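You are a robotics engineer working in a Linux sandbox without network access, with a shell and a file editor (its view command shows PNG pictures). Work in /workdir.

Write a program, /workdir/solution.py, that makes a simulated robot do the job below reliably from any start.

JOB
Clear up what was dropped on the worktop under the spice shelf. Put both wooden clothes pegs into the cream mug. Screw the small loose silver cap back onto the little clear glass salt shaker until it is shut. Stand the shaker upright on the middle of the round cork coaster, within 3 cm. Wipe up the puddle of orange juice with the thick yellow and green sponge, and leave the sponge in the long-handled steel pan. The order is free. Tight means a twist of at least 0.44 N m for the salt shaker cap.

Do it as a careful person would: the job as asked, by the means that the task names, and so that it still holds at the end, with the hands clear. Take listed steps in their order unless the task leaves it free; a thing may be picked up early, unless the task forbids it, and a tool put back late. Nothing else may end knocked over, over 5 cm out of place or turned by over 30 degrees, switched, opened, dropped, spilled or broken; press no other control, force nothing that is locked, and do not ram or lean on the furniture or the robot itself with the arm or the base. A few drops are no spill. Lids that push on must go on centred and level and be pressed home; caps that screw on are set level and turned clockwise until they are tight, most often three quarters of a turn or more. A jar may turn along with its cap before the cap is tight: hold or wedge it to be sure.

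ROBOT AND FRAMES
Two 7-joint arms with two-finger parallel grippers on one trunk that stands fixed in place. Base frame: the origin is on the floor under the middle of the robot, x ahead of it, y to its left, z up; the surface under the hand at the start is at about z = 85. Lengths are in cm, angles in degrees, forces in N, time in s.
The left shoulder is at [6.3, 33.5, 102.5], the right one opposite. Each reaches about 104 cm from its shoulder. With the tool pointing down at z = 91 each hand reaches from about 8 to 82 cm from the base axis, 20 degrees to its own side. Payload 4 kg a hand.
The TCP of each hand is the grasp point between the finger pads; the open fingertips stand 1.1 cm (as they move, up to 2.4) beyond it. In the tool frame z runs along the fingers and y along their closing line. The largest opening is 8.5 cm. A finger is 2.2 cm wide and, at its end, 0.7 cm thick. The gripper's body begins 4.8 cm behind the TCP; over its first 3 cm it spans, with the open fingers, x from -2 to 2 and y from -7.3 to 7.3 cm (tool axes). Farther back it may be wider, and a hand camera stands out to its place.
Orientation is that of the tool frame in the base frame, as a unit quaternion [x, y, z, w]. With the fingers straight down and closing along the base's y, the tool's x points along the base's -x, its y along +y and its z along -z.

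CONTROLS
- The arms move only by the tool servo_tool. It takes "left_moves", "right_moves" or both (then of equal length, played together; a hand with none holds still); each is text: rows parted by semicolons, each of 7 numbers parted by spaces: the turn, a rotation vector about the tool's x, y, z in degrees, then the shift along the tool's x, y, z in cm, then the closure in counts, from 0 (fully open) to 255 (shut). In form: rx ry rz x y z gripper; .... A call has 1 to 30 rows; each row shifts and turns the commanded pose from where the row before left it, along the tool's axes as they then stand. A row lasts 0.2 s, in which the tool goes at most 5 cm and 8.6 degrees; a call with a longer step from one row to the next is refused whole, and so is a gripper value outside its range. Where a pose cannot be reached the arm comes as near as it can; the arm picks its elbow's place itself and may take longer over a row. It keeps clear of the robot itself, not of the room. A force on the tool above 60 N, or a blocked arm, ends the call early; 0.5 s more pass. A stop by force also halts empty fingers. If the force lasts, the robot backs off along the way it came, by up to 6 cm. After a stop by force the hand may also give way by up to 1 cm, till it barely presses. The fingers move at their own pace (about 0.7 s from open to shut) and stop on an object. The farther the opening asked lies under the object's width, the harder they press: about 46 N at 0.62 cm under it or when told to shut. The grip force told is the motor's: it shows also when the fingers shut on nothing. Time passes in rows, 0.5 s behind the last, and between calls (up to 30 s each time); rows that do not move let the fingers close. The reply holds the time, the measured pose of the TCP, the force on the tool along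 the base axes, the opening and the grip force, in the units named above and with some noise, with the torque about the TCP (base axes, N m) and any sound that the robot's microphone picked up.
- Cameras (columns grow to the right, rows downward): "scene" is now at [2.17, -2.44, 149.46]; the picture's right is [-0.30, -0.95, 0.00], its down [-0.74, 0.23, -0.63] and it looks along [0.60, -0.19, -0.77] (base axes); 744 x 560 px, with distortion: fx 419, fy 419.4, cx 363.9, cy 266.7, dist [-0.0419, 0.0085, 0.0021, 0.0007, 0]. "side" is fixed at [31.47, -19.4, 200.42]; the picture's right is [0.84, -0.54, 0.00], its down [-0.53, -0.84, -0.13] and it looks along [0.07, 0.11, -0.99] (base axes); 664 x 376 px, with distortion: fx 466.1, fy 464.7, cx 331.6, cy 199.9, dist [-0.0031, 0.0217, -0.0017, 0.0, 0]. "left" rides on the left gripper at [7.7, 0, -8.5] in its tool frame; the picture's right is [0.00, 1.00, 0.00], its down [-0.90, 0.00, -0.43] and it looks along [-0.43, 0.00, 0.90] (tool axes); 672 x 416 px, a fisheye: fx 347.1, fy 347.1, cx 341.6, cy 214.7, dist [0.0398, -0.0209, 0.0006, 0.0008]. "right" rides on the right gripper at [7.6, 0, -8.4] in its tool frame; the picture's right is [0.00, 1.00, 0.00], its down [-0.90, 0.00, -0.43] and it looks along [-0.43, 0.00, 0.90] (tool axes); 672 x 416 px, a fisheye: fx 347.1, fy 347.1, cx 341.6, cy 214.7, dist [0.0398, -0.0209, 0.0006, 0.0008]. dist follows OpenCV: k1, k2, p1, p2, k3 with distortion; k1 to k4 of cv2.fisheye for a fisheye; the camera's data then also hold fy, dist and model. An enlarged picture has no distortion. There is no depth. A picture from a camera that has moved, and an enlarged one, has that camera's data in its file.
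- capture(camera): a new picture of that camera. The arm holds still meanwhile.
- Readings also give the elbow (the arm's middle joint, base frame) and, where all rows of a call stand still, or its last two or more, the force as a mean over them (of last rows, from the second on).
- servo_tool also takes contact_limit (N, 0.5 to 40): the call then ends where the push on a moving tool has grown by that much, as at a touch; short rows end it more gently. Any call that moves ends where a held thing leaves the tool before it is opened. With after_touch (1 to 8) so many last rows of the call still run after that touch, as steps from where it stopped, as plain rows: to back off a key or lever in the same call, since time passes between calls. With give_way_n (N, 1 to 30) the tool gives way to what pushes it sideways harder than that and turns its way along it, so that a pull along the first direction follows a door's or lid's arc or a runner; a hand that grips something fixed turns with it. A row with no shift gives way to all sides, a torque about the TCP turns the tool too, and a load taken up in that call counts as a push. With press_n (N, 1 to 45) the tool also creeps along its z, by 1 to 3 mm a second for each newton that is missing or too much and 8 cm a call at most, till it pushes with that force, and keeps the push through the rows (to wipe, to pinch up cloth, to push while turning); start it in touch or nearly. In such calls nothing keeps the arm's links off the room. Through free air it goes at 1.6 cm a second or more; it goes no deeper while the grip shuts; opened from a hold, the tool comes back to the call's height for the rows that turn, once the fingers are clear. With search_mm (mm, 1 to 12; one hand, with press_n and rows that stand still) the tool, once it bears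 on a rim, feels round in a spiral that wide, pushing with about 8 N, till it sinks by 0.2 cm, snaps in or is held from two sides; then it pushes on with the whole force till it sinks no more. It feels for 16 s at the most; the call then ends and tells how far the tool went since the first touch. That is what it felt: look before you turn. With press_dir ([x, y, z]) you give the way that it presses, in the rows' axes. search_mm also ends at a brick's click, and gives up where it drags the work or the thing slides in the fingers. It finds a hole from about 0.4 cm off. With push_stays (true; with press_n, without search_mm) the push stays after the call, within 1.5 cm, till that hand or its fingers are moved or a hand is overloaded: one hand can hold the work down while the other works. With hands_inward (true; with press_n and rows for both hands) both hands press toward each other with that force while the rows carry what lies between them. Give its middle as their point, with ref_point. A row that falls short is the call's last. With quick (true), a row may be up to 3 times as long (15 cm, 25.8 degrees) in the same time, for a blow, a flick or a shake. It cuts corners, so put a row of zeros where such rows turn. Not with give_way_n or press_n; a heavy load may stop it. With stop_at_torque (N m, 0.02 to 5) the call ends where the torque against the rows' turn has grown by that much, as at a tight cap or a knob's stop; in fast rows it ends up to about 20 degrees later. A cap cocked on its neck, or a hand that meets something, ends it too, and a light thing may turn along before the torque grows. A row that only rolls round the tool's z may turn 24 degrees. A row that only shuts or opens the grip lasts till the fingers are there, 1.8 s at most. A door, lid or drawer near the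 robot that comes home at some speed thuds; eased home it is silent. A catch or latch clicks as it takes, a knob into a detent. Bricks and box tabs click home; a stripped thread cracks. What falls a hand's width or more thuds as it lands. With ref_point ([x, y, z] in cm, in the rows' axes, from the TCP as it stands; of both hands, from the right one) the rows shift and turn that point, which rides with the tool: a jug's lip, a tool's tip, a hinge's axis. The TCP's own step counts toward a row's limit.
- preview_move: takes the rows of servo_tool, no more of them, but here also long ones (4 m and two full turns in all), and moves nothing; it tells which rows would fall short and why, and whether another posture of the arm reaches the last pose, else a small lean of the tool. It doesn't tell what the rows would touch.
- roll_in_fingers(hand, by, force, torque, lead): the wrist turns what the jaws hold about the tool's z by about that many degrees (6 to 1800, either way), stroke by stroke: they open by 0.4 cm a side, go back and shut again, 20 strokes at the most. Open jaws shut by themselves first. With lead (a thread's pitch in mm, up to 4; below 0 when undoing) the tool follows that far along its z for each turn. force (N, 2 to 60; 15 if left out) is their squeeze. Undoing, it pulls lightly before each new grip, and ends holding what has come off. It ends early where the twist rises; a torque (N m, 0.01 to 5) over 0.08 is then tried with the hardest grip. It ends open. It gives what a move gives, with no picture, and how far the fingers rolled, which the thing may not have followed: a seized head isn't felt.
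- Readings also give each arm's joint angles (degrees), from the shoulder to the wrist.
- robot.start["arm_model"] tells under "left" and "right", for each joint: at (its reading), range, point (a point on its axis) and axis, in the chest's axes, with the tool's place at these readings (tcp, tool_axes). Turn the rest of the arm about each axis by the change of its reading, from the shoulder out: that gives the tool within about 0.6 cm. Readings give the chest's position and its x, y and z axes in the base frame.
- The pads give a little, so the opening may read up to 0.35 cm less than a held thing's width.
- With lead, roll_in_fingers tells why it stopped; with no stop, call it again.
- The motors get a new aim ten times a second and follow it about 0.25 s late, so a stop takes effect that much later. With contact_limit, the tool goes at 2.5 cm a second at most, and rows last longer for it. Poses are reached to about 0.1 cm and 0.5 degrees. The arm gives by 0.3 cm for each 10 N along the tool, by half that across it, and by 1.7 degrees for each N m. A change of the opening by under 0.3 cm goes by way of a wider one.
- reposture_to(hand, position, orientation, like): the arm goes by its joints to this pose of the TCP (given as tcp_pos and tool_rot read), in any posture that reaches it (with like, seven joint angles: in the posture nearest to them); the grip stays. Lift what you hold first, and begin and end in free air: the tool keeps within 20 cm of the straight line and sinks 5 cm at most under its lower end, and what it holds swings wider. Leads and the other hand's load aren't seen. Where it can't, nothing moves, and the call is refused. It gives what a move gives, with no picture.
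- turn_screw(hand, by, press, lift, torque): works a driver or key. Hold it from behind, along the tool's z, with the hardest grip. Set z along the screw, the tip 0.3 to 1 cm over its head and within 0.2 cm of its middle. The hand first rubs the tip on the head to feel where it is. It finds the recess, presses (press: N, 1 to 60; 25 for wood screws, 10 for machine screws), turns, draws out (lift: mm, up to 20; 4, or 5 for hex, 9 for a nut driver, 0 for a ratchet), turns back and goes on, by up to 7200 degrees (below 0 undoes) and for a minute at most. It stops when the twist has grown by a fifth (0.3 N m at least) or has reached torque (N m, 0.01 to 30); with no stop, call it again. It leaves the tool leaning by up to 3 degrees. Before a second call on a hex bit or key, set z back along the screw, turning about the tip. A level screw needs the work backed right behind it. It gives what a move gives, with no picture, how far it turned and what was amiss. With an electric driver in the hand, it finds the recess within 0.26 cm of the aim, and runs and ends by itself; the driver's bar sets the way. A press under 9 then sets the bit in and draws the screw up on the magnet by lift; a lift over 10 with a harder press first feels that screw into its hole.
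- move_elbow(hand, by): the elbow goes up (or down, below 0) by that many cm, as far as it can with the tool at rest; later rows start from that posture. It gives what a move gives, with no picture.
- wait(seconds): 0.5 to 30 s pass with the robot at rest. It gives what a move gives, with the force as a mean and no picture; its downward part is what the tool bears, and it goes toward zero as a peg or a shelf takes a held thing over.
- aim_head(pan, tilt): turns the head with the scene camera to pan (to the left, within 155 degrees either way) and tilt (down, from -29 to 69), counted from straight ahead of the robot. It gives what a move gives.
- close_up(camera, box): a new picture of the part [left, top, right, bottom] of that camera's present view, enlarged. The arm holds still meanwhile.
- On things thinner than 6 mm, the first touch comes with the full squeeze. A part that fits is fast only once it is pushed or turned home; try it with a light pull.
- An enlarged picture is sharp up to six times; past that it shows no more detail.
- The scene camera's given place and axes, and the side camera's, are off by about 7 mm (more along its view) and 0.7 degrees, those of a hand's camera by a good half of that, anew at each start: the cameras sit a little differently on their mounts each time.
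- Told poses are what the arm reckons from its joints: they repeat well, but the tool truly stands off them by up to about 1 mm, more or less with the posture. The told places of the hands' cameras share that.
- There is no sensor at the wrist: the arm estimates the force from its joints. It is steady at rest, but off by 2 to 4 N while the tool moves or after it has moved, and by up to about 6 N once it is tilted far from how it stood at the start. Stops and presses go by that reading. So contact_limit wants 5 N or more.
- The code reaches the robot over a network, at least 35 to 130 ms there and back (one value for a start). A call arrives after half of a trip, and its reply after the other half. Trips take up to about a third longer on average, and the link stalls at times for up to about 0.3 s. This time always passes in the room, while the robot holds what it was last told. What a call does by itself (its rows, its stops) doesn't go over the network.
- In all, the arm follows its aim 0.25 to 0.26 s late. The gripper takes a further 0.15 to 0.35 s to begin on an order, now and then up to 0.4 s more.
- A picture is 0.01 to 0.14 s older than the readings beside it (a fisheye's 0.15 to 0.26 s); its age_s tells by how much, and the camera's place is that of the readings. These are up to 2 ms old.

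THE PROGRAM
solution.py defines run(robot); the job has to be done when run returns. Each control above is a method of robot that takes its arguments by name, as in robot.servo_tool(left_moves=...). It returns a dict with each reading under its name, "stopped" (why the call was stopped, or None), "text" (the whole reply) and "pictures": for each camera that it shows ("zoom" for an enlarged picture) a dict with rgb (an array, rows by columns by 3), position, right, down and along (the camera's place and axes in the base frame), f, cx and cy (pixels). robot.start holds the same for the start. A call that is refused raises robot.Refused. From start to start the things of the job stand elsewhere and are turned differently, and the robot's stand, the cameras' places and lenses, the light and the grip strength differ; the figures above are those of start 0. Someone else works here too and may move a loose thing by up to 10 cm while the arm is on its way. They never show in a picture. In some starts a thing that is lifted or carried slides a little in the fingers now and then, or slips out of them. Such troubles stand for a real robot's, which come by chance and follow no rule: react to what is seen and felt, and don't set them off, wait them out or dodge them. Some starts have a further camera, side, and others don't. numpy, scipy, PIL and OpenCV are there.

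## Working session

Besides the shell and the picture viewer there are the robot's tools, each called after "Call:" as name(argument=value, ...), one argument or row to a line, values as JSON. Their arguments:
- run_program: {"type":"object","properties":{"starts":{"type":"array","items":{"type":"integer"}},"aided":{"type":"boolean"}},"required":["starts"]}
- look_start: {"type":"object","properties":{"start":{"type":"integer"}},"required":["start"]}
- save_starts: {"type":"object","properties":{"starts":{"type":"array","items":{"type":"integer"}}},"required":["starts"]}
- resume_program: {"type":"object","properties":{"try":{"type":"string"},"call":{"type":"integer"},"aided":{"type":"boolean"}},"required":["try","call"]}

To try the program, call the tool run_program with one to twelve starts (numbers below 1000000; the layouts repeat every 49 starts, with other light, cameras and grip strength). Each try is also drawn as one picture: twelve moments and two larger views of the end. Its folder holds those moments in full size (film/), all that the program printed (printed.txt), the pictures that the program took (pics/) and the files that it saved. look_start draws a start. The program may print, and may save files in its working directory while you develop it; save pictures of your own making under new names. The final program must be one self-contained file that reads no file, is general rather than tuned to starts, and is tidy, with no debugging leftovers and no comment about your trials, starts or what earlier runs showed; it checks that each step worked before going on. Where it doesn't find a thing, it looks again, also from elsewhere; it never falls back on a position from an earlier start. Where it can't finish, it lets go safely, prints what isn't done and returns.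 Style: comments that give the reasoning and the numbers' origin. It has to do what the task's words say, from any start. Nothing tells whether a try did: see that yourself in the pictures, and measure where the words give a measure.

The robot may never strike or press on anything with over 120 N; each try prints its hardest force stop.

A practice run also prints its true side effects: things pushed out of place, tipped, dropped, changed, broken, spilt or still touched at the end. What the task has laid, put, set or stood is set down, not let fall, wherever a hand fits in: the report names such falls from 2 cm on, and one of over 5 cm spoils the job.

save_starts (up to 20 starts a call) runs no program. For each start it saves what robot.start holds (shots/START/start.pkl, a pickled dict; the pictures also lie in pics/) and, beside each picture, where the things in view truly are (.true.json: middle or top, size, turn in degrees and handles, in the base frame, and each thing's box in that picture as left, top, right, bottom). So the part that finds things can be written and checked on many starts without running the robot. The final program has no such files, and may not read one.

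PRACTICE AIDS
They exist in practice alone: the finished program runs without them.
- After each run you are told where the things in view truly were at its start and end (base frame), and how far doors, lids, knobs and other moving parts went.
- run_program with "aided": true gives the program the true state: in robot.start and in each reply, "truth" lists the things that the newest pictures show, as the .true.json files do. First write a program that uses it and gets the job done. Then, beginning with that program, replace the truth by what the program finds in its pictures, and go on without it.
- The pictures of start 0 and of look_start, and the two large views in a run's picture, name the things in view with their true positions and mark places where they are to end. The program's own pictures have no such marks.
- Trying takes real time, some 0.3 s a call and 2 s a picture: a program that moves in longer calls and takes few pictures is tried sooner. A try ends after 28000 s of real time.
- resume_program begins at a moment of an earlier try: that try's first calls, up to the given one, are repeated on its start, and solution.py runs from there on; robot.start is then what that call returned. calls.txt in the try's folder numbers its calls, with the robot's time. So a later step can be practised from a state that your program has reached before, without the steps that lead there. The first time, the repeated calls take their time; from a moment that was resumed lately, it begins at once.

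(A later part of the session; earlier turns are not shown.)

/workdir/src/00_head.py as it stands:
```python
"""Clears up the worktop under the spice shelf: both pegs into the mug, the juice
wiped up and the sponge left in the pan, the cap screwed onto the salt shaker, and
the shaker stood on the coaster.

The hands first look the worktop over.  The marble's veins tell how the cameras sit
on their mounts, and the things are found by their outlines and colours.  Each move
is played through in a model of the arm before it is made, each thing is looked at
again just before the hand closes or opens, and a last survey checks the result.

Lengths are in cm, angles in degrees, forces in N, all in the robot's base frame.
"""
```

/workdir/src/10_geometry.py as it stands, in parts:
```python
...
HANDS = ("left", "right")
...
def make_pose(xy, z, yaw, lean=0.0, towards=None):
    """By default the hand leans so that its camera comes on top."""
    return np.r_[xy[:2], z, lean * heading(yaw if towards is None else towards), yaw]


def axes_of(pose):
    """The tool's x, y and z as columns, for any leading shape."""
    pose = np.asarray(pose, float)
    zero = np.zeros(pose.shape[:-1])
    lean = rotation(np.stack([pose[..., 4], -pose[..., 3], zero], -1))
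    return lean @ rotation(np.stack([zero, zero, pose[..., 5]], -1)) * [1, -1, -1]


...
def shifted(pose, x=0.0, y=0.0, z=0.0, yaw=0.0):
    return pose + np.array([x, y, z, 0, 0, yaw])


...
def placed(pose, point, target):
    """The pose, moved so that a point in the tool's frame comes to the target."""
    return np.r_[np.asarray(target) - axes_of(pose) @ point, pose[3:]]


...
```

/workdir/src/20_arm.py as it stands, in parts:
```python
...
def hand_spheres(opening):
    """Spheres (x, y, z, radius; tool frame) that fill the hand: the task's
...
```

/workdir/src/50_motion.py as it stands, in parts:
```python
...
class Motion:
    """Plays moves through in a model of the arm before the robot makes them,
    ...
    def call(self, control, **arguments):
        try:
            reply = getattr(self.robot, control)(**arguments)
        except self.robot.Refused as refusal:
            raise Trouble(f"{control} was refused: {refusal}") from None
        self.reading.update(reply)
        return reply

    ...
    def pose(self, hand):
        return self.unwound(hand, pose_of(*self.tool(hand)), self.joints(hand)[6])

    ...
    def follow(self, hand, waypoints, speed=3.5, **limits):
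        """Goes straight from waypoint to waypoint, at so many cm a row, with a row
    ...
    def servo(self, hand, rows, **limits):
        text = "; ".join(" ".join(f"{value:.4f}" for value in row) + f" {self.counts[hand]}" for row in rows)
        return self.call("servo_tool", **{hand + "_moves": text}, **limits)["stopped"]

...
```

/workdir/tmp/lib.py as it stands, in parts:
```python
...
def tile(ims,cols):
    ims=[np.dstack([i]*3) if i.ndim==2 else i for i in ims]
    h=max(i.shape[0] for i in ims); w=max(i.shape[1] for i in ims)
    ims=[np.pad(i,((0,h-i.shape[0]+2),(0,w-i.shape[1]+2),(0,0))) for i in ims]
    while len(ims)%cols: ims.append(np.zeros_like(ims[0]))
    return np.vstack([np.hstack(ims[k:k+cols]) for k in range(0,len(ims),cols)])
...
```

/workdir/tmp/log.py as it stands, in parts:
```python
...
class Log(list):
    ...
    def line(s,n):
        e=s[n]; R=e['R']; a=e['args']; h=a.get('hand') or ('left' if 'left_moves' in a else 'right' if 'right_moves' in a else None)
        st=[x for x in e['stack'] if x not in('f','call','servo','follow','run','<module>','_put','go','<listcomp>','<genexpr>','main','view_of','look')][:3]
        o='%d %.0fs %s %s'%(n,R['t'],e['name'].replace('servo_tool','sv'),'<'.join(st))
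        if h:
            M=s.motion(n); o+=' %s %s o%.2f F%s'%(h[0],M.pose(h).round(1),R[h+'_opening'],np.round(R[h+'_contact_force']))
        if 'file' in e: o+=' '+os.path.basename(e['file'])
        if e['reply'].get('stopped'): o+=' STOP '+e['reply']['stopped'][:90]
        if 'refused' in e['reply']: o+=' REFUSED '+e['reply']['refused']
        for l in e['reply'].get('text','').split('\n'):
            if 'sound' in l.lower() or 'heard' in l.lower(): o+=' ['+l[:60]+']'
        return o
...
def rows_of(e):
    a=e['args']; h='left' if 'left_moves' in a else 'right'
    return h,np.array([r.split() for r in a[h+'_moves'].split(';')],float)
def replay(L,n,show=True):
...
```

Call:
resume_program(
  try="013_start0",
  call=367,
  aided=true,
)

```text
start 0: the program ran to its end; ended at 578 s after 9 calls; force stops 0; side effects: salt shaker cap is still touched; pressed on wallx+ with the arm or base; picture: runs/015_start0/film.png
truly, at the start (base frame, cm): clothes peg middle [26.7, 8.4, 85.5], turned 103.0 degrees; mug middle [62.2, 18.9, 89.7], turned 23.0 degrees; clothes peg middle [51.1, 7.4, 85.5], turned 57.0 degrees; salt shaker middle [32.4, -10.4, 88.9], turned 42.0 degrees; coaster top [37.1, -45.6, 85.6], turned -62.0 degrees; sponge middle [34.9, -21.1, 86.6]; milk pan middle [60.8, -30.9, 89.9], turned -73.0 degrees; salt shaker cap middle [39.0, 6.3, 85.7], turned -90.0 degrees; scouring pad middle [37.0, 19.3, 85.5], turned -2.0 degrees; clothes peg leg middle [25.9, 9.0, 85.5], turned to -0.0 degrees (shut 0.0, open 11.0); clothes peg leg middle [50.9, 8.3, 85.5], turned to -0.0 degrees (shut 0.0, open 11.0); coaster middle [37.1, -45.6, 85.3], turned -62.0 degrees; spice jar middle [69.7, -25.0, 137.2], turned -50.0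 degrees; spice jar middle [68.7, -16.0, 137.2], turned -90.0 degrees; tea tin middle [71.7, -39.0, 139.6], turned -82.0 degrees; lid middle [77.5, -17.7, 105.1], turned -90.0 degrees
truly, at the end (base frame, cm): clothes peg middle [60.6, 18.7, 88.1], turned -173.0 degrees; mug middle [62.2, 18.9, 89.7], turned 23.0 degrees; clothes peg middle [61.6, 16.9, 89.3], turned 125.0 degrees; salt shaker middle [32.2, -9.7, 89.2], turned -34.0 degrees; coaster top [37.1, -45.6, 85.6], turned -62.0 degrees; sponge middle [58.6, -23.8, 87.1]; milk pan middle [60.8, -30.9, 89.9], turned -73.0 degrees; salt shaker cap middle [31.8, -9.1, 92.7], turned 176.0 degrees; sink unit cupboard drawer middle [47.4, -19.2, 72.8], slid to 0.0 (shut 0.0, open 47.5); scouring pad middle [37.0, 19.3, 85.5], turned -2.0 degrees; clothes peg leg middle [60.9, 16.7, 88.6], turned to -0.0 degrees (shut 0.0, open 11.0); clothes peg leg middle [60.1, 18.0, 87.7], turned to -0.0 degrees (shut 0.0, open 11.0); coaster middle [37.1, -45.6, 85.3], turned -62.0 degrees
truly, parts that move: clothes peg leg turns from 0 (shut) to 11 (open) degrees: -0 at the start, -0 to -0 on the way, -0 at the end; clothes peg leg turns from 0 (shut) to 11 (open) degrees: -0 at the start, -0 to -0 on the way, -0 at the end; tap spout turns from 0 (shut) to 60 (open) degrees: 0 at the start, 0 to 0 on the way, 0 at the end; tap lever turns from 0 (shut) to 40 (open) degrees: 0 at the start, 0 to 0 on the way, 0 at the end; sink unit cupboard drawer slides from 0 (shut) to 475 (open) mm: 0 at the start, 0 to 0 on the way, 0 at the end; clothes peg leg turns from 0 (shut) to 11 (open) degrees: -0 at the start, -0 to 11 on the way, -0 at the end; clothes peg leg turns from 0 (shut) to 11 (open) degrees: 11 at the start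, 11 to 11 on the way, 11 at the end; clothes peg leg turns from 0 (shut) to 11 (open) degrees: 11 at the start, 11 to 11 on the way, 11 at the end
rist_torque', 'right_opening', 'right_gripper_force', 'right_joint angles', 'right_elbow', 'the right upper arm leant on something, up to 49 N', 'chest position', 'chest axes', 'head pan, tilt', 'hardest press of base, trunk or arm so far', 'stops so far', 'truth', 'pictures', 'arm_model']
[('left', array([ 26.9,  43.2, -57.3,  81.9,  35.9,  73.9, 157.6]), [31.7, 20.89, 133.48]), ('right', array([-26.5,  53.7, -28.1, 130.9, -67.2,  50.6, 177. ]), [35.91, -48.59, 127.6])]
start [('left', array([  32.53,   -9.8 ,   94.66,   -0.7 ,   -0.91, -244.01]), 3.64, 44.2, [-1.1, 2.0, 4.1], [0.08, 0.26, 0.52]), ('right', array([ 32.02,  -7.03,  89.2 , -12.74,  70.69, 105.04]), 3.64, 24.3, [2.1, -6.6, -1.7], [-0.03, 0.01, -0.26])] [('ker', [32.7, -9.8, 89.1], 9), ('cap', [32.3, -9.4, 92.7], 9)] None
open [('left', array([  32.5 ,   -9.6 ,   94.64,   -0.51,   -1.04, -243.5 ]), 5.0, 0.1, [1.2, 1.9, -0.3], [-0.17, 0.3, 0.08]), ('right', array([ 31.72,  -6.79,  89.31, -13.83,  70.12, 106.63]), 3.64, 24.7, [0.2, -6.2, -0.4], [0.11, -0.23, -0.01])] [('ker', [32.4, -9.6, 89.3], 9), ('cap', [32.0, -9.1, 92.8], 9)] stopped in row 1 (right hand): the arm was blocked (hand on the other arm); the commanded pose is now the measured one
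up [('left', array([  32.5 ,   -9.85,   98.11,   -0.54,   -0.88, -243.6 ]), 5.0, 0.1, [-0.4, 0.0, -1.5], [0.11, 0.02, 0.02]), ('right', array([ 31.62,  -6.75,  89.34, -14.31,  69.94, 107.02]), 3.64, 24.9, [0.0, -4.5, -1.2], [0.09, -0.31, -0.25])] [('ker', [32.3, -9.5, 89.3], 9), ('cap', [31.9, -9.1, 92.8], 9)] None
open holder [('left', array([  32.52,   -9.84,   98.13,   -0.54,   -0.88, -243.6 ]), 5.0, 0.0, [-0.7, -0.1, -1.0], [0.13, -0.03, 0.04]), ('right', array([ 31.52,  -6.69,  89.36, -14.22,  69.88, 107.02]), 6.96, 0.0, [-0.3, -4.3, -0.5], [0.1, -0.3, -0.33])] [('ker', [32.3, -9.6, 89.1], 9), ('cap', [31.9, -9.2, 92.7], 9)] None
back [('left', array([  32.48,   -9.72,   98.09,   -0.64,   -0.82, -243.76]), 5.0, 0.0, [-0.5, 1.8, -0.2], [0.16, 0.15, -0.09]), ('right', array([ 31.01,  -6.71,  89.65, -15.79,  69.78, 108.15]), 6.96, 0.1, [1.1, -7.2, -1.7], [0.6, -0.14, -0.15])] [('ker', [32.2, -9.7, 89.2], 11), ('cap', [31.8, -9.1, 92.7], 11)] stopped in row 2 (right hand): the arm was blocked (upper arm on something outside); the commanded pose is now the measured one
[('left', array([ 26.8,  41.1, -58.5,  78.6,  34.1,  78.4, 158.8]), [30.68, 21.51, 134.6]), ('right', array([-26.6,  53.2, -30.1, 130.7, -64.3,  49.8, 174.7]), [35.71, -48.61, 127.9])]
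```

```bash
cd /workdir/tmp && export OMP_NUM_THREADS=1 && python3 - <<'EOF'
from log import *
for run in('014_start0','014_start3'):
    L=Log(run); errs=[]
    for n,e in enumerate(L):
        if e['name']=='servo_tool' and e['state'] and not e['reply'].get('stopped') and 'refused' not in e['reply']:
            d=replay(L,n,False); errs.append(np.abs(d).max())
            h=rows_of(e)[0]
            if np.abs(d).max()>3: print(L.line(n),'d',d.round(),np.round(L[n-1]['R'][h+'_joint angles']),np.round(e['R'][h+'_joint angles']))
    print(np.percentile(errs,[50,90,99]))
print(L.arms['right'].range)
for n in range(357,368): print(L.line(n))
EOF
```

```text
21 28s sv travel<lookouts<survey r [ 46.2 -11.2 108.   20.1   0.3   0.2] o8.53 F[-2.  0.  1.] d [ 3. -0.  4. -0. -1.  0.  1.] [ 20.  10. -22. 104.  44.  43. -67.] [ 11.  10. -30.  94.  20.  63. -47.]
51 93s sv carry<approach<pick l [46.8  0.7 93.6 23.7 38.2 58.2] o3.16 F[2. 0. 1.] d [-2. -0. -4.  0.  2.  1. -2.] [ 4. 10. 23. 83. -4. 88.  9.] [  66.   48.   12.   71.   31.   84. -124.]
96 201s sv carry<approach<pick r [ 36.1 -21.5  95.5 -14.4   4.1 164.2] o8.16 F[ 0. -3.  1.] d [ 3. -1.  5.  0. -2.  0.  2.] [-2.  5.  4. 86. -0. 89.  1.] [ -7.  20. -27. 105.   0.  70. 144.]
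221 406s sv travel<lookouts<survey r [ 45.2 -14.8 108.   20.5   0.2   0.3] o5.40 F[-3. -2.  0.] d [ 5. -0.  6. -1. -1.  1.  1.] [ 10.   6. -27. 108.  41.  40. -62.] [  0.   6. -35.  99.  17.  60. -41.]
233 420s sv travel<lookouts<survey l [ 52.4  -2.8 107.9  40.1   0.1   0. ] o5.73 F[ 0. -0.  1.] d [-4.  0. -5. -0.  2.  1. -1.] [ 30.   1.   3. 113.  32.  34. -49.] [ 53.  21.  -0.  88.  41.  52. -74.]
[0.52 1.78 4.86]
90 121s sv travel<lookouts<survey r [ 52.2  -5.4 107.9  40.2  -0.2  -0. ] o1.80 F[ 0. -2. -0.] d [-3.  0. -3. -0.  1.  1. -0.] [-18.  -2. -24. 116.   6.  26. -11.] [ 16.  16. -38.  99.  54.  53. -80.]
131 166s sv travel<look_at<find_open_shaker r [  2.5 -22.8 103.3  34.5  20.2  29.8] o1.80 F[-1. -0.  1.] d [ 23.   2. -20.  -0.  -1. -10. -29.] [12.  4. 20. 87. -1. 89.  7.] [ -7. -88.   6. 131. -19. 104.  28.]
160 234s sv travel<park<_run_code r [ 41.  -36.  112.9   0.    0.2  -0.2] o2.48 F[-1. -1.  0.] d [-4.  1. -5. -0.  1.  0. -1.] [  32.   45.  -18.   55.   -3.   56. -147.] [-30.   6. -28.  85.   3.  89.   2.]
165 257s sv carry<approach<pick r [ 35.   -8.4  95.7   3.3 -14.7 -78.4] o8.24 F[-1. -0. -1.] d [-22.   1. -31.  -1.  11.   2. -11.] [-9.  5. -4. 86.  0. 89.  1.] [  60.   22.   14.  100.    8.   68. -129.]
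214 320s sv travel<lookouts<survey r [ 45.3 -14.5 108.   19.7   0.6   0.3] o8.20 F[0. 0. 1.] d [ 6. -0.  6.  0. -0.  0. -0.] [ 12.   6. -26. 108.  42.  40. -63.] [  1.   7. -35.  98.  17.  61. -41.]
304 442s sv travel<lookouts<survey r [ 45.3 -10.6 108.1  20.1   0.2   0. ] o5.00 F[-0. -0. -0.] d [ 3. -0.  3. -0. -1.  0.  0.] [ 18.  10. -26. 105.  46.  44. -70.] [  9.  10. -34.  94.  21.  63. -49.]
367 503s sv travel<look_at<find_open_shaker r [ 11.  -28.7 107.9  18.1  -0.   -0.2] o5.00 F[ 1. -2.  0.] d [-1. -9. -6.  7. -5. -0. -2.] [12.  3. 15. 97. -1. 80.  4.] [ 13. -52. -11. 124.  -2.  90. -22.]
[ 0.52  1.94 20.97]
[[-175.  175.]
 [-126.  126.]
 [-175.  175.]
 [   2.  145.]
 [-175.  175.]
 [-117.  117.]
 [-175.  175.]]
357 498s capture lookouts<find_open_shaker<survey 387_right.png
358 498s close_up zoom<scan_for_shaker<find_open_shaker 388_zoom.png
359 498s close_up zoom<scan_for_shaker<find_open_shaker 389_zoom.png
360 498s close_up zoom<scan_for_shaker<find_open_shaker 390_zoom.png
361 498s close_up zoom<scan_for_shaker<find_open_shaker 391_zoom.png
362 498s close_up zoom<scan_for_shaker<find_open_shaker 392_zoom.png
363 498s close_up zoom<scan_for_shaker<find_open_shaker 393_zoom.png
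364 498s close_up zoom<scan_for_shaker<find_open_shaker 394_zoom.png
365 498s close_up zoom<scan_for_shaker<find_open_shaker 395_zoom.png
366 498s close_up zoom<scan_for_shaker<find_open_shaker 396_zoom.png
367 503s sv travel<look_at<find_open_shaker r [ 11.  -28.7 107.9  18.1  -0.   -0.2] o5.00 F[ 1. -2.  0.]
```

```bash
cd /workdir && cat src/00_head.py src/10_geometry.py src/20_arm.py src/30_view.py src/40_room.py src/50_motion.py > solution.py && cat >> solution.py <<'EOF'

def run(robot):
    np.set_printoptions(precision=2, suppress=True, linewidth=200)
    M = Motion(robot)
    M.counts = {h: 255 for h in HANDS}
    M.call("capture", camera="left")
    def tr(): return [t.get("centre") for t in M.reading.get("truth", []) if "salt" in t["name"]]
    base = np.array([32.33, -10.55, 96.0, 0, 0, -90.0])
    for dx in (-0.2, -0.1, 0, 0.1, 0.2):
        line = []
        for dy in (-0.2, -0.1, 0, 0.1, 0.2):
            p = shifted(base, dx, dy)
            M.follow("right", p, 1.0); M.follow("right", p, 1.0)
            a = M.pose("right")[:2] - base[:2]
            M.follow("right", shifted(p, z=-1.6), 0.25, contact_limit=6)
            line.append("%s z%.2f" % (a, M.pose("right")[2]))
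            M.follow("right", np.r_[M.pose("right")[:2], p[2:]], 1.0)
        print(dx, line, tr())
EOF
cd tmp; export OMP_NUM_THREADS=1; python3 - <<'EOF'
from lib import *
def sph(pose,o):
    s=hand_spheres(o); return np.c_[pose[:3]+s[:,:3]@axes_of(pose).T,s[:,3]]
for cam,lean,h,fw in((0,75,3.3,1.0),(0,80,3.5,1.0),(180,40,3.0,1.0),(180,45,3.0,1.0),(180,45,2.6,1.0),(180,50,3.0,1.0),(180,50,2.6,1.0),(180,55,3.3,1.0)):
    p=placed(make_pose([0,0],0,cam,lean,0),[0,0,fw],[0,0,85+h]); A=sph(p,3.9); A7=sph(p,6.6)
    out=[]
    for y in range(0,181,15):
        B=sph(make_pose([0,0],94.4,y),5.0)
        out.append((np.linalg.norm(A[:,None,:3]-B[:,:3],axis=2)-A[:,None,3]-B[:,3]).min())
    print(cam,lean,h,'table %.1f'%(min((A[:,2]-A[:,3]).min(),(A7[:,2]-A7[:,3]).min())-85),np.round(out,1))
EOF
```

```text
0 75 3.3 table 1.6 [ 1.9  1.5  1.3  1.4  0.2 -0.6 -0.7 -0.6  0.2  1.4  1.3  0.9  0.5]
0 80 3.5 table 0.6 [2.  1.6 1.4 1.5 0.8 0.1 0.2 0.1 0.8 1.5 1.4 1.4 1. ]
180 40 3.0 table 1.5 [ 0.3  0.2 -0.5 -0.8 -1.  -1.7 -2.4 -1.7 -1.  -0.8 -0.6 -2.1 -2.8]
180 45 3.0 table 1.5 [ 0.5  0.3 -0.  -0.4 -0.2 -0.9 -1.4 -0.9 -0.2 -0.4 -0.  -0.9 -1.4]
180 45 2.6 table 1.1 [ 0.8  0.7 -0.1 -0.4 -0.2 -0.8 -1.3 -0.8 -0.2 -0.4 -0.1 -0.6 -1.1]
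180 50 3.0 table 1.1 [ 0.7  0.5  0.4 -0.   0.1 -0.1 -0.3 -0.1  0.1 -0.   0.4  0.5 -0. ]
180 50 2.6 table 0.7 [ 1.1  0.9  0.4  0.   0.2 -0.  -0.2 -0.   0.2  0.   0.4  0.7  0.3]
180 55 3.3 table 0.3 [0.7 0.4 0.4 0.3 0.4 0.3 0.5 0.3 0.4 0.3 0.4 0.4 0.6]
```

Call:
resume_program(
  try="014_start0",
  call=153,
  aided=true,
)

```text
start 0: the program ran to its end; ended at 421 s after 101 calls; force stops 0; side effects: salt shaker is still touched; salt shaker cap is still touched; picture: runs/016_start0/film.png
truly, at the start (base frame, cm): clothes peg middle [26.7, 8.4, 85.5], turned 103.0 degrees; mug middle [62.2, 18.9, 89.7], turned 23.0 degrees; clothes peg middle [51.1, 7.4, 85.5], turned 57.0 degrees; salt shaker middle [32.4, -10.4, 88.9], turned 42.0 degrees; coaster top [37.1, -45.6, 85.6], turned -62.0 degrees; sponge middle [34.9, -21.1, 86.6]; milk pan middle [60.8, -30.9, 89.9], turned -73.0 degrees; salt shaker cap middle [39.0, 6.3, 85.7], turned -90.0 degrees; scouring pad middle [37.0, 19.3, 85.5], turned -2.0 degrees; clothes peg leg middle [25.9, 9.0, 85.5], turned to -0.0 degrees (shut 0.0, open 11.0); clothes peg leg middle [50.9, 8.3, 85.5], turned to -0.0 degrees (shut 0.0, open 11.0); coaster middle [37.1, -45.6, 85.3], turned -62.0 degrees; spice jar middle [69.7, -25.0, 137.2], turned -50.0 degrees; spice jar middle [68.7, -16.0, 137.2], turned -90.0 degrees; tea tin middle [71.7, -39.0, 139.6], turned -82.0 degrees; lid middle [77.5, -17.7, 105.1], turned -90.0 degrees
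truly, at the end (base frame, cm): clothes peg middle [60.6, 18.8, 88.1], turned -174.0 degrees; mug middle [62.2, 18.9, 89.7], turned 23.0 degrees; clothes peg middle [61.7, 17.0, 89.2], turned 124.0 degrees; salt shaker middle [32.4, -10.4, 88.9], turned 42.0 degrees; coaster top [37.1, -45.6, 85.6], turned -62.0 degrees; sponge middle [58.7, -23.8, 87.1]; milk pan middle [60.8, -30.9, 89.9], turned -73.0 degrees; salt shaker cap middle [32.6, -10.2, 94.2], turned -120.0 degrees; sink unit cupboard drawer middle [47.4, -19.2, 72.8], slid to 0.0 (shut 0.0, open 47.5); scouring pad middle [37.0, 19.3, 85.5], turned -2.0 degrees; coaster middle [37.1, -45.6, 85.3], turned -62.0 degrees; clothes peg leg middle [61.1, 16.8, 88.6], turned to -0.0 degrees (shut 0.0, open 11.0); clothes peg leg middle [60.1, 18.1, 87.7], turned to -0.0 degrees (shut 0.0, open 11.0)
truly, parts that move: clothes peg leg turns from 0 (shut) to 11 (open) degrees: -0 at the start, -0 to -0 on the way, -0 at the end; clothes peg leg turns from 0 (shut) to 11 (open) degrees: -0 at the start, -0 to -0 on the way, -0 at the end; tap spout turns from 0 (shut) to 60 (open) degrees: 0 at the start, 0 to 0 on the way, 0 at the end; tap lever turns from 0 (shut) to 40 (open) degrees: 0 at the start, 0 to 0 on the way, 0 at the end; sink unit cupboard drawer slides from 0 (shut) to 475 (open) mm: 0 at the start, 0 to 0 on the way, 0 at the end; clothes peg leg turns from 0 (shut) to 11 (open) degrees: -0 at the start, -0 to 11 on the way, -0 at the end; clothes peg leg turns from 0 (shut) to 11 (open) degrees: 11 at the start, 11 to 11 on the way, 11 at the end; clothes peg leg turns from 0 (shut) to 11 (open) degrees: 11 at the start, 11 to 11 on the way, 11 at the end
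-0.2 ['[-0.15 -0.14] z95.27', '[-0.22 -0.08] z95.25', '[-0.09  0.03] z95.28', '[-0.2   0.06] z95.25', '[-0.14  0.17] z95.25'] [[32.4, -10.4, 88.9], [32.1, -10.2, 94.2]]
-0.1 ['[-0.07 -0.21] z95.26', '[-0.11 -0.09] z95.26', '[-0.07  0.01] z95.27', '[-0.1   0.15] z95.26', '[-0.1   0.17] z95.25'] [[32.4, -10.4, 88.9], [32.2, -10.2, 94.2]]
0 ['[ 0.   -0.25] z95.26', '[ 0.09 -0.11] z95.28', '[ 0.   -0.07] z95.25', '[-0.07  0.07] z95.26', '[0.   0.13] z95.25'] [[32.4, -10.4, 88.9], [32.3, -10.2, 94.2]]
0.1 ['[ 0.03 -0.2 ] z95.27', '[ 0.18 -0.08] z95.27', '[0.11 0.03] z95.28', '[0.12 0.08] z95.26', '[0.17 0.19] z95.27'] [[32.4, -10.4, 88.9], [32.4, -10.2, 94.2]]
0.2 ['[ 0.17 -0.18] z95.27', '[ 0.2  -0.18] z95.26', '[0.15 0.  ] z95.26', '[0.24 0.04] z95.25', '[0.22 0.2 ] z95.27'] [[32.4, -10.4, 88.9], [32.6, -10.2, 94.2]]
```

```bash
cd /workdir/runs && for r in 006 007 008 009; do echo == $r; cut -c1-260 ${r}_start0/printed.txt | head -22; done; sed -n '/^def run/,$p' 008_start0/solution.py | head -60
```

```text
== 006
go left 7 t 2.0 real 1.5 at [ 36.    28.06 109.92] err [ 0.    0.06 -0.08] [-0.2  0.   0. ] q [13.0, -1.3, 4.0, 98.0, -0.1, 83.2, 171.0] F [-0.2, -0.1, -0.6] T [0.14, 0.04, -0.05] o 8.53 0.1  
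roll left -270 [7.9, -1.3, -1.0, 98.0, -0.3, 83.0, -99.2] [35.97, 28.01, 109.92] F [0.5, -0.5, -0.6] T [0.13, 0.26, -0.04] 
grip left 60 t 8.5 o 6.52 0.1 F [0.8, -0.3, -0.2] [35.98, 28.01, 109.92] 
grip left 100 t 9.6 o 5.24 0.0 F [0.4, 0.0, -0.3] [35.98, 28.01, 109.92] 
grip left 140 t 10.8 o 3.84 0.0 F [0.1, 0.4, -0.2] [35.98, 28.01, 109.92] 
grip left 180 t 12.3 o 2.52 0.0 F [-0.2, -0.1, -0.1] [35.98, 28.01, 109.92] 
grip left 220 t 13.5 o 1.12 0.2 F [0.2, -0.1, 0.1] [35.98, 28.01, 109.92] 
grip left 0 t 15.0 o 8.53 0.1 F [0.3, -0.2, 0.1] [35.98, 28.01, 109.92] 
go right 7 t 17.0 real 1.4 at [ 35.95 -15.   108.01] err [-0.05  0.    0.01] [-0.2  0.  -0.1] q [-27.4, 19.5, -78.5, 92.9, 19.4, 83.6, 127.2] F [-0.7, -3.9, 0.2] T [0.45, -0.38, -0.11] o 8.53 0.1  
go right 8 t 19.3 real 1.5 at [38.97  6.41 98.06] err [-0.03  0.11  0.06] [ 0.   0.1 -0.1] q [20.6, 42.3, -57.6, 75.8, 35.1, 80.3, 103.3] F [-1.4, -3.1, 0.3] T [0.52, -0.26, 0.12] o 5.52 0.1  
     {'name': 'clothes peg', 'centre': [26.7, 8.4, 85.5], 'yaw': 103.0, 'tilt': 0, 'foot_top_z': [85.0, 86.0]}
     {'name': 'clothes peg', 'centre': [51.1, 7.4, 85.5], 'yaw': 57.0, 'tilt': 0, 'foot_top_z': [85.0, 86.0]}
     {'name': 'salt shaker', 'centre': [32.4, -10.4, 88.9], 'yaw': 42.0, 'tilt': 0, 'foot_top_z': [85.0, 92.8]}
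     {'name': 'sponge', 'centre': [34.9, -21.1, 86.6], 'corners': [[40.0, -19.3, 85.3], [31.3, -17.1, 86.7], [29.8, -22.9, 85.3], [38.5, -25.1, 85.3]], 'top_z': 88.2}
     {'name': 'salt shaker cap', 'centre': [39.0, 6.3, 85.7], 'yaw': -90.0, 'tilt': 0, 'foot_top_z': [85.0, 86.3]}
go right 7 t 21.4 real 1.5 at [39.08  6.26 87.6 ] err [ 0.08 -0.04  0.  ] [0.6 0.  0.5] q [20.8, 48.3, -53.1, 86.2, 40.7, 65.8, 98.9] F [-1.4, -3.6, 0.6] T [0.49, -0.37, -0.12] o 5.52 0.1  
grip right 255 t 23.7 o 3.64 44.9 F [-1.3, -4.2, 0.2] [39.1, 6.25, 87.65] 
go right 5 t 25.4 real 1.6 at [ 38.96   6.34 100.05] err [-0.04  0.04  0.05] [0. 0. 0.] q [20.2, 41.1, -58.5, 74.1, 34.3, 82.3, 104.5] F [0.8, -1.7, 0.3] T [-0.01, 0.19, -0.07] o 3.64 45.3  
     {'name': 'clothes peg', 'centre': [26.7, 8.4, 85.5], 'yaw': 103.0, 'tilt': 0, 'foot_top_z': [85.0, 86.0]}
     {'name': 'clothes peg', 'centre': [51.1, 7.4, 85.5], 'yaw': 57.0, 'tilt': 0, 'foot_top_z': [85.0, 86.0]}
     {'name': 'salt shaker', 'centre': [32.4, -10.4, 88.9], 'yaw': 42.0, 'tilt': 0, 'foot_top_z': [85.0, 92.8]}
     {'name': 'sponge', 'centre': [34.9, -21.1, 86.6], 'corners': [[40.0, -19.3, 85.3], [31.3, -17.1, 86.7], [29.8, -22.9, 85.3], [38.5, -25.1, 85.3]], 'top_z': 88.2}
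== 007
go left 12 t 3.0 real 2.4 at [ 36.03  28.08 109.95] err [ 0.03  0.08 -0.05] [-0.2  0.1  0.3] q [16.4, -1.2, 7.4, 97.9, -0.1, 83.4, 80.6] F [0.9, -1.1, -0.8] T [0.17, 0.27, 0.04] o 8.53 0.1  
go right 15 t 6.7 real 2.5 at [38.87  6.29 98.  ] err [-0.13 -0.01  0.  ] [-0.1  0.   0. ] q [20.4, 42.3, -58.0, 76.2, 35.5, 80.2, 102.8] F [-1.7, -2.3, 0.7] T [0.46, -0.33, 0.05] o 5.52 0.0  
go right 7 t 8.6 real 1.8 at [39.07  6.31 87.57] err [ 0.07  0.01 -0.03] [0. 0. 0.] q [20.8, 49.1, -54.3, 85.7, 41.8, 67.0, 97.6] F [-0.6, -3.3, -0.3] T [0.44, -0.29, 0.12] o 5.52 0.1  
grip right 255 t 10.5 o 3.64 45.8 F [0.4, -3.5, -0.4] [39.08, 6.29, 87.67] 
go right 5 t 12.0 real 1.8 at [38.99  6.28 99.99] err [-0.01 -0.02 -0.01] [ 0.1 -0.1  0. ] q [20.4, 41.3, -58.6, 73.9, 34.7, 82.8, 103.9] F [-0.7, -4.1, -2.4] T [0.38, -0.18, -0.17] o 3.64 45.6  
go right 12 t 15.8 real 5.4 at [ 34.52 -17.37 105.32] err [ 0.52  4.63 -0.68] [  0.2  -0.6 -10.4] q [-27.4, 48.1, -112.7, 101.2, 44.5, 98.5, 173.3] F [-0.2, -1.0, -0.6] T [0.09, -0.12, 0.01] o 3.64 45.8 stopped in row 12 (right hand): the arm was blocked (fore
go left 12 t 19.4 real 4.1 at [32.47 -2.62 96.37] err [ 0.07  0.05 -0.  ] [ 0.2  0.1 -0.3] q [27.0, 38.5, 20.2, 140.2, -100.1, 86.4, 174.6] F [1.2, -3.0, 1.7] T [0.21, -0.14, -0.22] o 7.24 0.1  
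go left 3 t 20.9 real 2.2 at [32.51 -2.85 92.45] err [ 0.11 -0.18  2.08] [0.2 0.2 0.1] q [49.0, 58.4, 52.2, 141.1, -103.2, 117.2, 175.1] F [1.0, -2.1, 0.2] T [0.17, -0.13, -0.36] o 7.24 0.0  
     {'name': 'salt shaker', 'centre': [32.4, -10.4, 88.9], 'yaw': 42.0, 'tilt': 0, 'foot_top_z': [85.0, 92.8]}
     {'name': 'salt shaker cap', 'centre': [34.5, -17.5, 103.4], 'yaw': -10.0, 'tilt': 0, 'foot_top_z': [102.7, 104.1]}
go left 6 t 22.8 real 2.2 at [32.34 -9.45 88.56] err [-0.06 -0.02  0.  ] [-0.2 -0.2 -0.1] q [51.4, 59.3, 35.4, 135.9, -118.8, 105.8, 173.6] F [2.1, -2.9, 1.2] T [0.29, -0.07, -0.45] o 7.24 0.1  
grip left 255 t 24.2 o 3.88 45.9 F [2.1, -2.9, 1.2] [32.33, -9.44, 88.59] 
     {'name': 'salt shaker', 'centre': [32.3, -10.4, 88.9], 'yaw': 41.0, 'tilt': 0, 'foot_top_z': [85.0, 92.8]}
     {'name': 'salt shaker cap', 'centre': [34.5, -17.4, 103.4], 'yaw': -10.0, 'tilt': 0, 'foot_top_z': [102.7, 104.1]}
go right 4 t 25.6 real 1.8 at [ 32.43 -10.42 100.04] err [ 0.03 -0.02  0.04] [-0.  -0.3  0.2] q [-11.8, 53.2, -107.1, 104.9, 50.4, 94.3, 169.7] F [0.1, -1.5, 1.6] T [0.06, -0.04, -0.13] o 3.64 45.6  
go right 2 t 26.6 real 1.7 at [ 32.56 -10.24  95.9 ] err [-0.04  0.01 -0.1 ] [0.2 0.2 0.2] q [-11.1, 56.4, -103.6, 109.3, 53.9, 89.8, 167.7] F [0.6, -1.9, 1.8] T [0.27, -0.16, 0.17] o 3.64 45.8  
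     {'name': 'salt shaker', 'centre': [32.3, -10.4, 88.9], 'yaw': 41.0, 'tilt': 0, 'foot_top_z': [85.0, 92.8]}
     {'name': 'salt shaker cap', 'centre': [32.6, -10.3, 94.0], 'yaw': 0.0, 'tilt': 0, 'foot_top_z': [93.3, 94.7]}
go right 15 t 28.5 real 2.1 at [ 32.61 -10.24  95.38] err [0.01 0.01 2.38] [0.2 0.2 0. ] q [-11.0, 56.7, -103.0, 109.8, 54.4, 89.3, 167.4] F [-0.9, -0.4, 2.7] T [0.05, -0.39, 0.11] o 3.64 46.0 stopped in row 6 (right hand): the force on the tool changed by as 
     {'name': 'salt shaker', 'centre': [32.3, -10.4, 88.9], 'yaw': 41.0, 'tilt': 0, 'foot_top_z': [85.0, 92.8]}
     {'name': 'salt shaker cap', 'centre': [32.6, -10.3, 93.5], 'yaw': 0.0, 'tilt': 0, 'foot_top_z': [92.8, 94.1]}
t: 43.6 | left_tcp_pos: [32.06, -9.6, 88.62] | left_tool_rot: [-0.556, 0.562, -0.432, -0.434] | left_contact_force: [0.7, -3.9, 1.0] | left_mean force: [1.09, -2.78, 1.58] | left_wrist_torque: [0.14, -0.14, -0.23] | left_opening: 3.88 | left_gripper_force: 45.
== 008
       [('ker', [32.0, -10.3, 88.9], 55.0, 1), ('cap', [32.0, -10.4, 92.7], -74.0, 1)] LT [0.17, -0.11, -0.53] [-0.554, 0.563, -0.433, -0.434] [-0.25, 0.968, 0.002, 0.0]
grip right 110 t 52.6 o 4.89 0.0 F [-1.3, -0.8, -2.0] [32.03, -10.38, 94.54] 
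roll right -60 [-2.4, 74.6, -119.0, 112.0, 63.1, 109.6, 150.6] [31.97, -10.52, 94.26] F [0.7, -3.1, 0.7] T [0.42, 0.13, -0.09] 
       [('ker', [32.1, -10.3, 88.9], 55.0, 1), ('cap', [32.1, -10.3, 92.7], -74.0, 1)] LT [-0.01, -0.02, -0.33] [-0.555, 0.562, -0.432, -0.435] [-0.701, 0.713, 0.001, -0.003]
grip right 255 t 56.0 o 3.6 46.0 F [3.1, -4.2, 2.8] [32.0, -10.55, 94.34] 
       [('ker', [32.0, -10.3, 88.9], 55.0, 0), ('cap', [32.0, -10.3, 92.7], -74.0, 0)] LT [0.13, -0.11, -0.47] [-0.554, 0.562, -0.433, -0.434] [-0.7, 0.714, -0.004, -0.001]
roll right 15 [-3.9, 71.6, -115.9, 111.8, 62.0, 105.9, 137.8] [31.97, -10.52, 94.33] F [-1.1, -3.2, 3.6] T [0.27, -0.28, 0.08] 
       [('ker', [32.0, -10.3, 88.9], 55.0, 0), ('cap', [32.0, -10.3, 92.7], -89.0, 0)] LT [0.01, -0.01, -0.51] [-0.555, 0.562, -0.432, -0.436] [-0.601, 0.799, -0.003, -0.004]
roll right 15 [-5.5, 68.8, -113.2, 111.9, 60.9, 102.1, 125.0] [31.9, -10.48, 94.28] F [1.7, -3.0, 3.5] T [0.13, 0.08, -0.05] 
       [('ker', [32.0, -10.3, 88.9], 55.0, 0), ('cap', [32.0, -10.3, 92.7], -104.0, 0)] LT [0.14, -0.06, -0.45] [-0.554, 0.562, -0.433, -0.435] [-0.492, 0.871, -0.002, -0.003]
roll right 15 [-7.0, 65.9, -110.3, 111.9, 59.5, 98.4, 112.3] [31.89, -10.45, 94.27] F [-1.1, -0.6, 5.2] T [0.38, 0.14, 0.15] 
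       [('ker', [32.1, -10.3, 88.9], 55.0, 0), ('cap', [32.1, -10.3, 92.6], -119.0, 0)] LT [0.03, 0.0, -0.59] [-0.555, 0.562, -0.433, -0.434] [-0.373, 0.928, -0.002, -0.003]
roll right 15 [-8.5, 62.8, -107.6, 112.0, 58.1, 94.5, 99.6] [31.86, -10.42, 94.26] F [-2.3, -1.1, 4.6] T [0.53, 0.03, -0.05] 
       [('ker', [32.1, -10.3, 88.9], 55.0, 0), ('cap', [32.1, -10.3, 92.6], -134.0, 0)] LT [0.08, -0.04, -0.61] [-0.555, 0.563, -0.432, -0.435] [-0.249, 0.969, 0.0, -0.002]
grip right 110 t 62.1 o 4.91 0.0 F [-1.0, -2.3, -0.1] [31.86, -10.42, 94.26] 
roll right -60 [-2.8, 74.2, -118.4, 112.2, 63.0, 108.8, 150.9] [31.95, -10.54, 94.15] F [-0.8, -0.4, -0.2] T [-0.03, -0.22, -0.01] 
       [('ker', [32.1, -10.3, 88.9], 55.0, 0), ('cap', [32.1, -10.3, 92.6], -134.0, 0)] LT [0.13, -0.06, -0.4] [-0.556, 0.561, -0.433, -0.434] [-0.7, 0.714, 0.0, -0.002]
grip right 255 t 65.5 o 3.64 45.4 F [0.1, -1.3, 2.8] [32.0, -10.54, 94.18] 
       [('ker', [32.0, -10.3, 88.9], 55.0, 0), ('cap', [32.0, -10.3, 92.6], -134.0, 0)] LT [0.13, -0.14, -0.37] [-0.555, 0.562, -0.433, -0.435] [-0.7, 0.715, -0.003, -0.001]
roll right 15 [-4.3, 71.3, -115.4, 112.1, 62.0, 105.1, 138.0] [31.95, -10.51, 94.16] F [-1.2, -2.0, 5.1] T [0.07, -0.32, -0.04] 
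       [('ker', [32.0, -10.3, 88.9], 55.0, 0), ('cap', [32.0, -10.3, 92.6], -149.0, 0)] LT [0.06, -0.17, -0.31] [-0.554, 0.562, -0.432, -0.435] [-0.6, 0.8, -0.003, -0.002]
roll right 15 [-5.8, 68.6, -112.6, 112.0, 60.8, 101.5, 125.7] [31.92, -10.5, 94.14] F [-2.5, -1.4, 6.5] T [0.02, -0.22, -0.13] 
== 009
go right 6 t 1.8 real 1.3 at [ 34.97 -21.02 109.96] err [-0.03 -0.02 -0.04] [-0.1 -0.2  0.1] q [-52.1, 11.2, -86.6, 95.1, 11.5, 84.3, 130.6] F [-2.0, -3.0, 1.2] T [0.26, -0.42, 0.1] o 8.53 0.1  
roll left -230 [74.6, 11.4, 47.3, 79.7, -8.6, 92.2, -78.3] [36.48, 9.05, 113.98] F [-0.3, -0.7, -1.2] T [0.15, 0.09, -0.05] 
go left 8 t 8.2 real 2.1 at [46.67  5.28 98.75] err [-2.13  0.87  3.09] [-5.9  4.5 -1. ] q [82.4, 42.3, 50.3, 80.9, 6.4, 73.5, -97.3] F [1.2, -0.8, 0.2] T [0.03, 0.31, 0.11] o 3.84 0.1  
     {'name': 'clothes peg', 'centre': [26.7, 8.4, 85.5], 'yaw': 103.0, 'tilt': 0, 'foot_top_z': [85.0, 86.0]}
     {'name': 'mug', 'centre': [62.2, 18.9, 89.7], 'yaw': 23.0, 'tilt': 0, 'foot_top_z': [85.0, 94.5], 'handles': [[67.2, 21.0, 90.5]]}
     {'name': 'clothes peg', 'centre': [51.1, 7.4, 85.5], 'yaw': 57.0, 'tilt': 0, 'foot_top_z': [85.0, 86.0]}
     {'name': 'sponge', 'centre': [34.9, -21.1, 86.6], 'corners': [[40.0, -19.3, 85.3], [31.3, -17.1, 86.7], [29.8, -22.9, 85.3], [38.5, -25.1, 85.3]], 'top_z': 88.2}
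     {'name': 'clothes peg leg', 'centre': [50.9, 8.3, 85.5], 'moves': 'turns', 'axis': [0.0, 0.0, 1.0], 'pivot': [51.1, 7.7, 85.5], 'now': -0.0, 'shut_open': [0.0, 11.0]}
     {'name': 'clothes peg leg', 'centre': [25.9, 9.0, 85.5], 'moves': 'turns', 'axis': [0.0, 0.0, 1.0], 'pivot': [26.4, 8.7, 85.5], 'now': -0.0, 'shut_open': [0.0, 11.0]}
go left 8 t 12.7 real 2.8 at [46.88  5.2  97.36] err [-1.92  0.79  9.7 ] [-5.1  4.2 -1.1] q [31.2, 45.3, -45.6, 78.9, 58.5, 98.4, -138.4] F [1.8, -0.4, 0.9] T [-0.02, 0.4, 0.23] o 3.84 0.1  
grip left 215 t 13.9 o 1.36 0.0 F [2.1, -0.1, 1.0] [46.88, 5.21, 97.35] 
     {'name': 'clothes peg', 'centre': [26.7, 8.4, 85.5], 'yaw': 103.0, 'tilt': 0, 'foot_top_z': [85.0, 86.0]}
     {'name': 'mug', 'centre': [62.2, 18.9, 89.7], 'yaw': 23.0, 'tilt': 0, 'foot_top_z': [85.0, 94.5], 'handles': [[67.2, 21.0, 90.5]]}
     {'name': 'clothes peg', 'centre': [51.1, 7.4, 85.5], 'yaw': 57.0, 'tilt': 0, 'foot_top_z': [85.0, 86.0]}
     {'name': 'sponge', 'centre': [34.9, -21.1, 86.6], 'corners': [[40.0, -19.3, 85.3], [31.3, -17.1, 86.7], [29.8, -22.9, 85.3], [38.5, -25.1, 85.3]], 'top_z': 88.2}
     {'name': 'clothes peg leg', 'centre': [50.9, 8.3, 85.5], 'moves': 'turns', 'axis': [0.0, 0.0, 1.0], 'pivot': [51.1, 7.7, 85.5], 'now': -0.0, 'shut_open': [0.0, 11.0]}
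     {'name': 'clothes peg leg', 'centre': [25.9, 9.0, 85.5], 'moves': 'turns', 'axis': [0.0, 0.0, 1.0], 'pivot': [26.4, 8.7, 85.5], 'now': -0.0, 'shut_open': [0.0, 11.0]}
grip left 255 t 15.1 o 0.0 36.6 F [1.6, 0.0, 1.0] [46.88, 5.21, 97.35] 
go left 2 t 15.9 real 0.8 at [46.88  5.21 97.35] err [-1.92  0.8  -2.31] [-5.1  4.2 -1.1] q [31.2, 45.3, -45.6, 79.0, 58.4, 98.3, -138.4] F [1.7, 0.2, 1.4] T [-0.11, 0.44, 0.19] o 0.0 36.2  
     {'name': 'clothes peg', 'centre': [26.7, 8.4, 85.5], 'yaw': 103.0, 'tilt': 0, 'foot_top_z': [85.0, 86.0]}
     {'name': 'mug', 'centre': [62.2, 18.9, 89.7], 'yaw': 23.0, 'tilt': 0, 'foot_top_z': [85.0, 94.5], 'handles': [[67.2, 21.0, 90.5]]}
     {'name': 'clothes peg', 'centre': [51.1, 7.4, 85.5], 'yaw': 57.0, 'tilt': 0, 'foot_top_z': [85.0, 86.0]}
def run(robot):
    b=B(robot); b.g={'left':255,'right':255}
    b.r=robot.wait(seconds=0.5); tr(b)
    for s in range(4):
        b.grip('right',110); b.roll('right',-60,step=20); tr(b); b.grip('right',255); tr(b)
        for k in range(4):
            b.roll('right',15,step=5,press_n=5,stop_at_torque=1.0); tr(b)
    b.zoom('left',[32,-10.4,93],5)
```

```bash
cd /workdir/runs && sed -n '22,40p' 007_start0/printed.txt | cut -c1-1500; sed -n '/^def run/,$p' 007_start0/solution.py | tail -22; ls 016_start0/pics 007_start0/pics | grep png
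```

```text
t: 43.6 | left_tcp_pos: [32.06, -9.6, 88.62] | left_tool_rot: [-0.556, 0.562, -0.432, -0.434] | left_contact_force: [0.7, -3.9, 1.0] | left_mean force: [1.09, -2.78, 1.58] | left_wrist_torque: [0.14, -0.14, -0.23] | left_opening: 3.88 | left_gripper_force: 45.5 | left_joint angles: [51.6, 59.4, 35.2, 136.0, -118.8, 106.1, 173.9] | right_tcp_pos: [32.05, -10.49, 94.72] | right_tool_rot: [-0.689, 0.725, -0.003, -0.002] | right_contact_force: [0.3, -2.1, 0.4] | right_mean force: [-0.28, -2.42, 7.65] | right_wrist_torque: [0.27, -0.17, -0.06] | right_opening: 3.64 | right_gripper_force: 45.9 | right_joint angles: [-10.9, 55.7, -101.5, 111.3, 54.0, 87.5, 164.2] | right joints allow a turn about the tool's z of: [360.0, -30.0] | the right tool went since the first touch: [-0.55, -0.28, -0.66] | stops so far: 1 | stopped in row 3 (right hand): it sank and bears again, or is held from two sides; the commanded pose is now the measured one
     {'name': 'salt shaker', 'centre': [32.0, -10.6, 88.9], 'yaw': 41.0, 'tilt': 1, 'foot_top_z': [85.0, 92.8]}
     {'name': 'salt shaker cap', 'centre': [32.0, -10.6, 92.8], 'yaw': -3.0, 'tilt': 1, 'foot_top_z': [92.1, 93.5]}
roll right -45 [0.4, 78.2, -123.9, 112.0, 64.4, 115.4, 175.6] [32.02, -10.45, 94.68] F [1.0, -0.9, 4.7] T [0.4, -0.18, -0.52] 
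     {'name': 'salt shaker', 'centre': [32.0, -10.4, 88.9], 'yaw': 56.0, 'tilt': 1, 'foot_top_z': [85.0, 92.9]}
     {'name': 'salt shaker cap', 'centre': [32.0, -10.4, 92.8], 'yaw': 15.0, 'tilt': 1, 'foot_top_z': [92.1, 93.5]}
roll right 30 [-2.0, 74.6, -119.7, 111.8, 63.2, 110.4, 150.3] [32.01, -10.41, 94.64] F [-0.5, -0.6, 5.5] T [0.3, -0.01, 0.01] 
roll right 30 [-5.5, 69.2, -114.1, 111.7, 61.0, 102.8, 124.8] [32.01, -10.43, 94.6] F [0.0, -1.4, 6.0] T [0.36, -0.22, -0.08] 
roll right 30 [-8.5, 63.3, -108.5, 111.8, 58.4, 95.2, 99.6] [31.99, -10.41, 94.56] F [0.8, 1.5, 2.0] T [0.15, 0.01, 0.02] 
     {'name': 'salt shaker', 'centre': [32.0, -10.3, 88.9], 'yaw': 55.0, 'tilt': 1, 'foot_top_z': [85.0, 92.8]}
     {'name': 'salt shaker cap', 'centre': [32.0, -10.4, 92.7], 'yaw': -74.0, 'tilt': 1, 'foot_top_z': [92.0, 93.4]}
     {'name': 'salt shaker', 'centre': [32.0, -10.3, 88.9], 'yaw': 55.0, 'tilt': 1, 'foot_top_z': [85.0, 92.8]}
     {'name': 'salt shaker cap', 'centre': [32.0, -10.4, 92.7], 'yaw': -74.0, 'tilt': 1, 'foot_top_z': [92.0, 93.4]}
    b.go('right',None,[*C,100])
    b.go('right',orient(90),[34,-22,106],turn=8)
    R=orient(90,-75); z=R[:,2]; P=np.r_[S,88.3]
    b.go('left',R,P-z*8+[0,0,6],g=40)
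    b.go('left',R,P-z*8)
    b.zoom('left',[*S,89],8)
    b.go('left',R,P-z*1.0,step=1.5)
    b.grip('left',255)
    b.zoom('left',[*S,91],5)
    b.go('right',orient(90),[*S,100])
    b.go('right',orient(90),[S[0]+.2,S[1]+.15,96])
    b.zoom('left',[*S,93],5)
    b.go('right',orient(90),[S[0]+.2,S[1]+.15,93],step=0.2,contact_limit=6)
    b.zoom('scene',[*S,94],12)
    still(b,'right',3,press_n=10,search_mm=5)
    b.zoom('left',[*S,93],5)
    b.roll('right',-45,step=10,press_n=6)
    b.zoom('left',[*S,93],5)
    for k in range(3):
        b.roll('right',30,step=10,press_n=6,stop_at_torque=0.5)
    b.zoom('left',[*S,93],5)
    b.zoom('scene',[*S,94],12)
000_left.png
000_right.png
000_scene.png
000_side.png
012_left.png
013_zoom.png
016_left.png
017_zoom.png
021_left.png
022_zoom.png
024_scene.png
025_zoom.png
028_left.png
029_zoom.png
031_left.png
032_zoom.png
037_left.png
038_zoom.png
039_scene.png
040_zoom.png
184_left.png
```

```bash
cd /workdir && cat src/00_head.py src/10_geometry.py src/20_arm.py src/30_view.py src/40_room.py src/50_motion.py > dev/base.py && cp dev/base.py solution.py && cat >> solution.py <<'EOF'

def run(robot):
    np.set_printoptions(precision=2, suppress=True, linewidth=200)
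    M = Motion(robot); H = "right"
    M.counts = {h: 255 for h in HANDS}
    M.call("capture", camera="left")
    def tr(): return [(t.get("centre"), t.get("tilt")) for t in M.reading.get("truth", []) if "salt" in t["name"]]
    base = np.array([32.38, -10.55, 96.0, 0, 0, -90.0])
    def tell(w): print(w, "%.0fs" % M.reading["t"], M.pose(H)[:3] - np.r_[base[:2], 0], M.reading[H + "_contact_force"], tr(), (M.reading["stopped"] or "")[30:60])
    def down(dx, dy):
        p = shifted(base, dx, dy)
        M.follow(H, np.r_[M.pose(H)[:2], p[2:]], 0.5); M.follow(H, p, 1.0); M.follow(H, p, 1.0)
        M.follow(H, shifted(p, z=-1.6), 0.25, contact_limit=6)
    down(0, 0); tell("touch")
    M.servo(H, np.zeros((8, 6)), press_n=12); tell("press")
    for dx, dy in ((0, 0), (0.1, 0.1), (-0.2, 0), (0, 0.3)):
        down(dx, dy); tell("touch %s %s" % (dx, dy))
        M.servo(H, np.zeros((3, 6)), press_n=8, search_mm=7); tell("  search")
    for dx, dy in ((0.2, 0.2), (-0.2, 0.1), (0, -0.3)):
        down(dx, dy); tell("touch %s %s" % (dx, dy))
        for ring in range(4):
            a = np.linspace(0, 2 * np.pi, 25); r = 0.1 * (ring + a / 2 / np.pi)
            xy = np.c_[r * np.cos(a), r * np.sin(a)]
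            rows = np.zeros((24, 6)); rows[:, 3:5] = np.diff(xy, axis=0); rows[:, 2] = np.tile([5, 5, -5, -5], 6)
            M.servo(H, rows, press_n=4); tell("  ring")
            if M.pose(H)[2] < 95.0: break
    down(0, 0.5)
EOF
```

```text
(no output)
```

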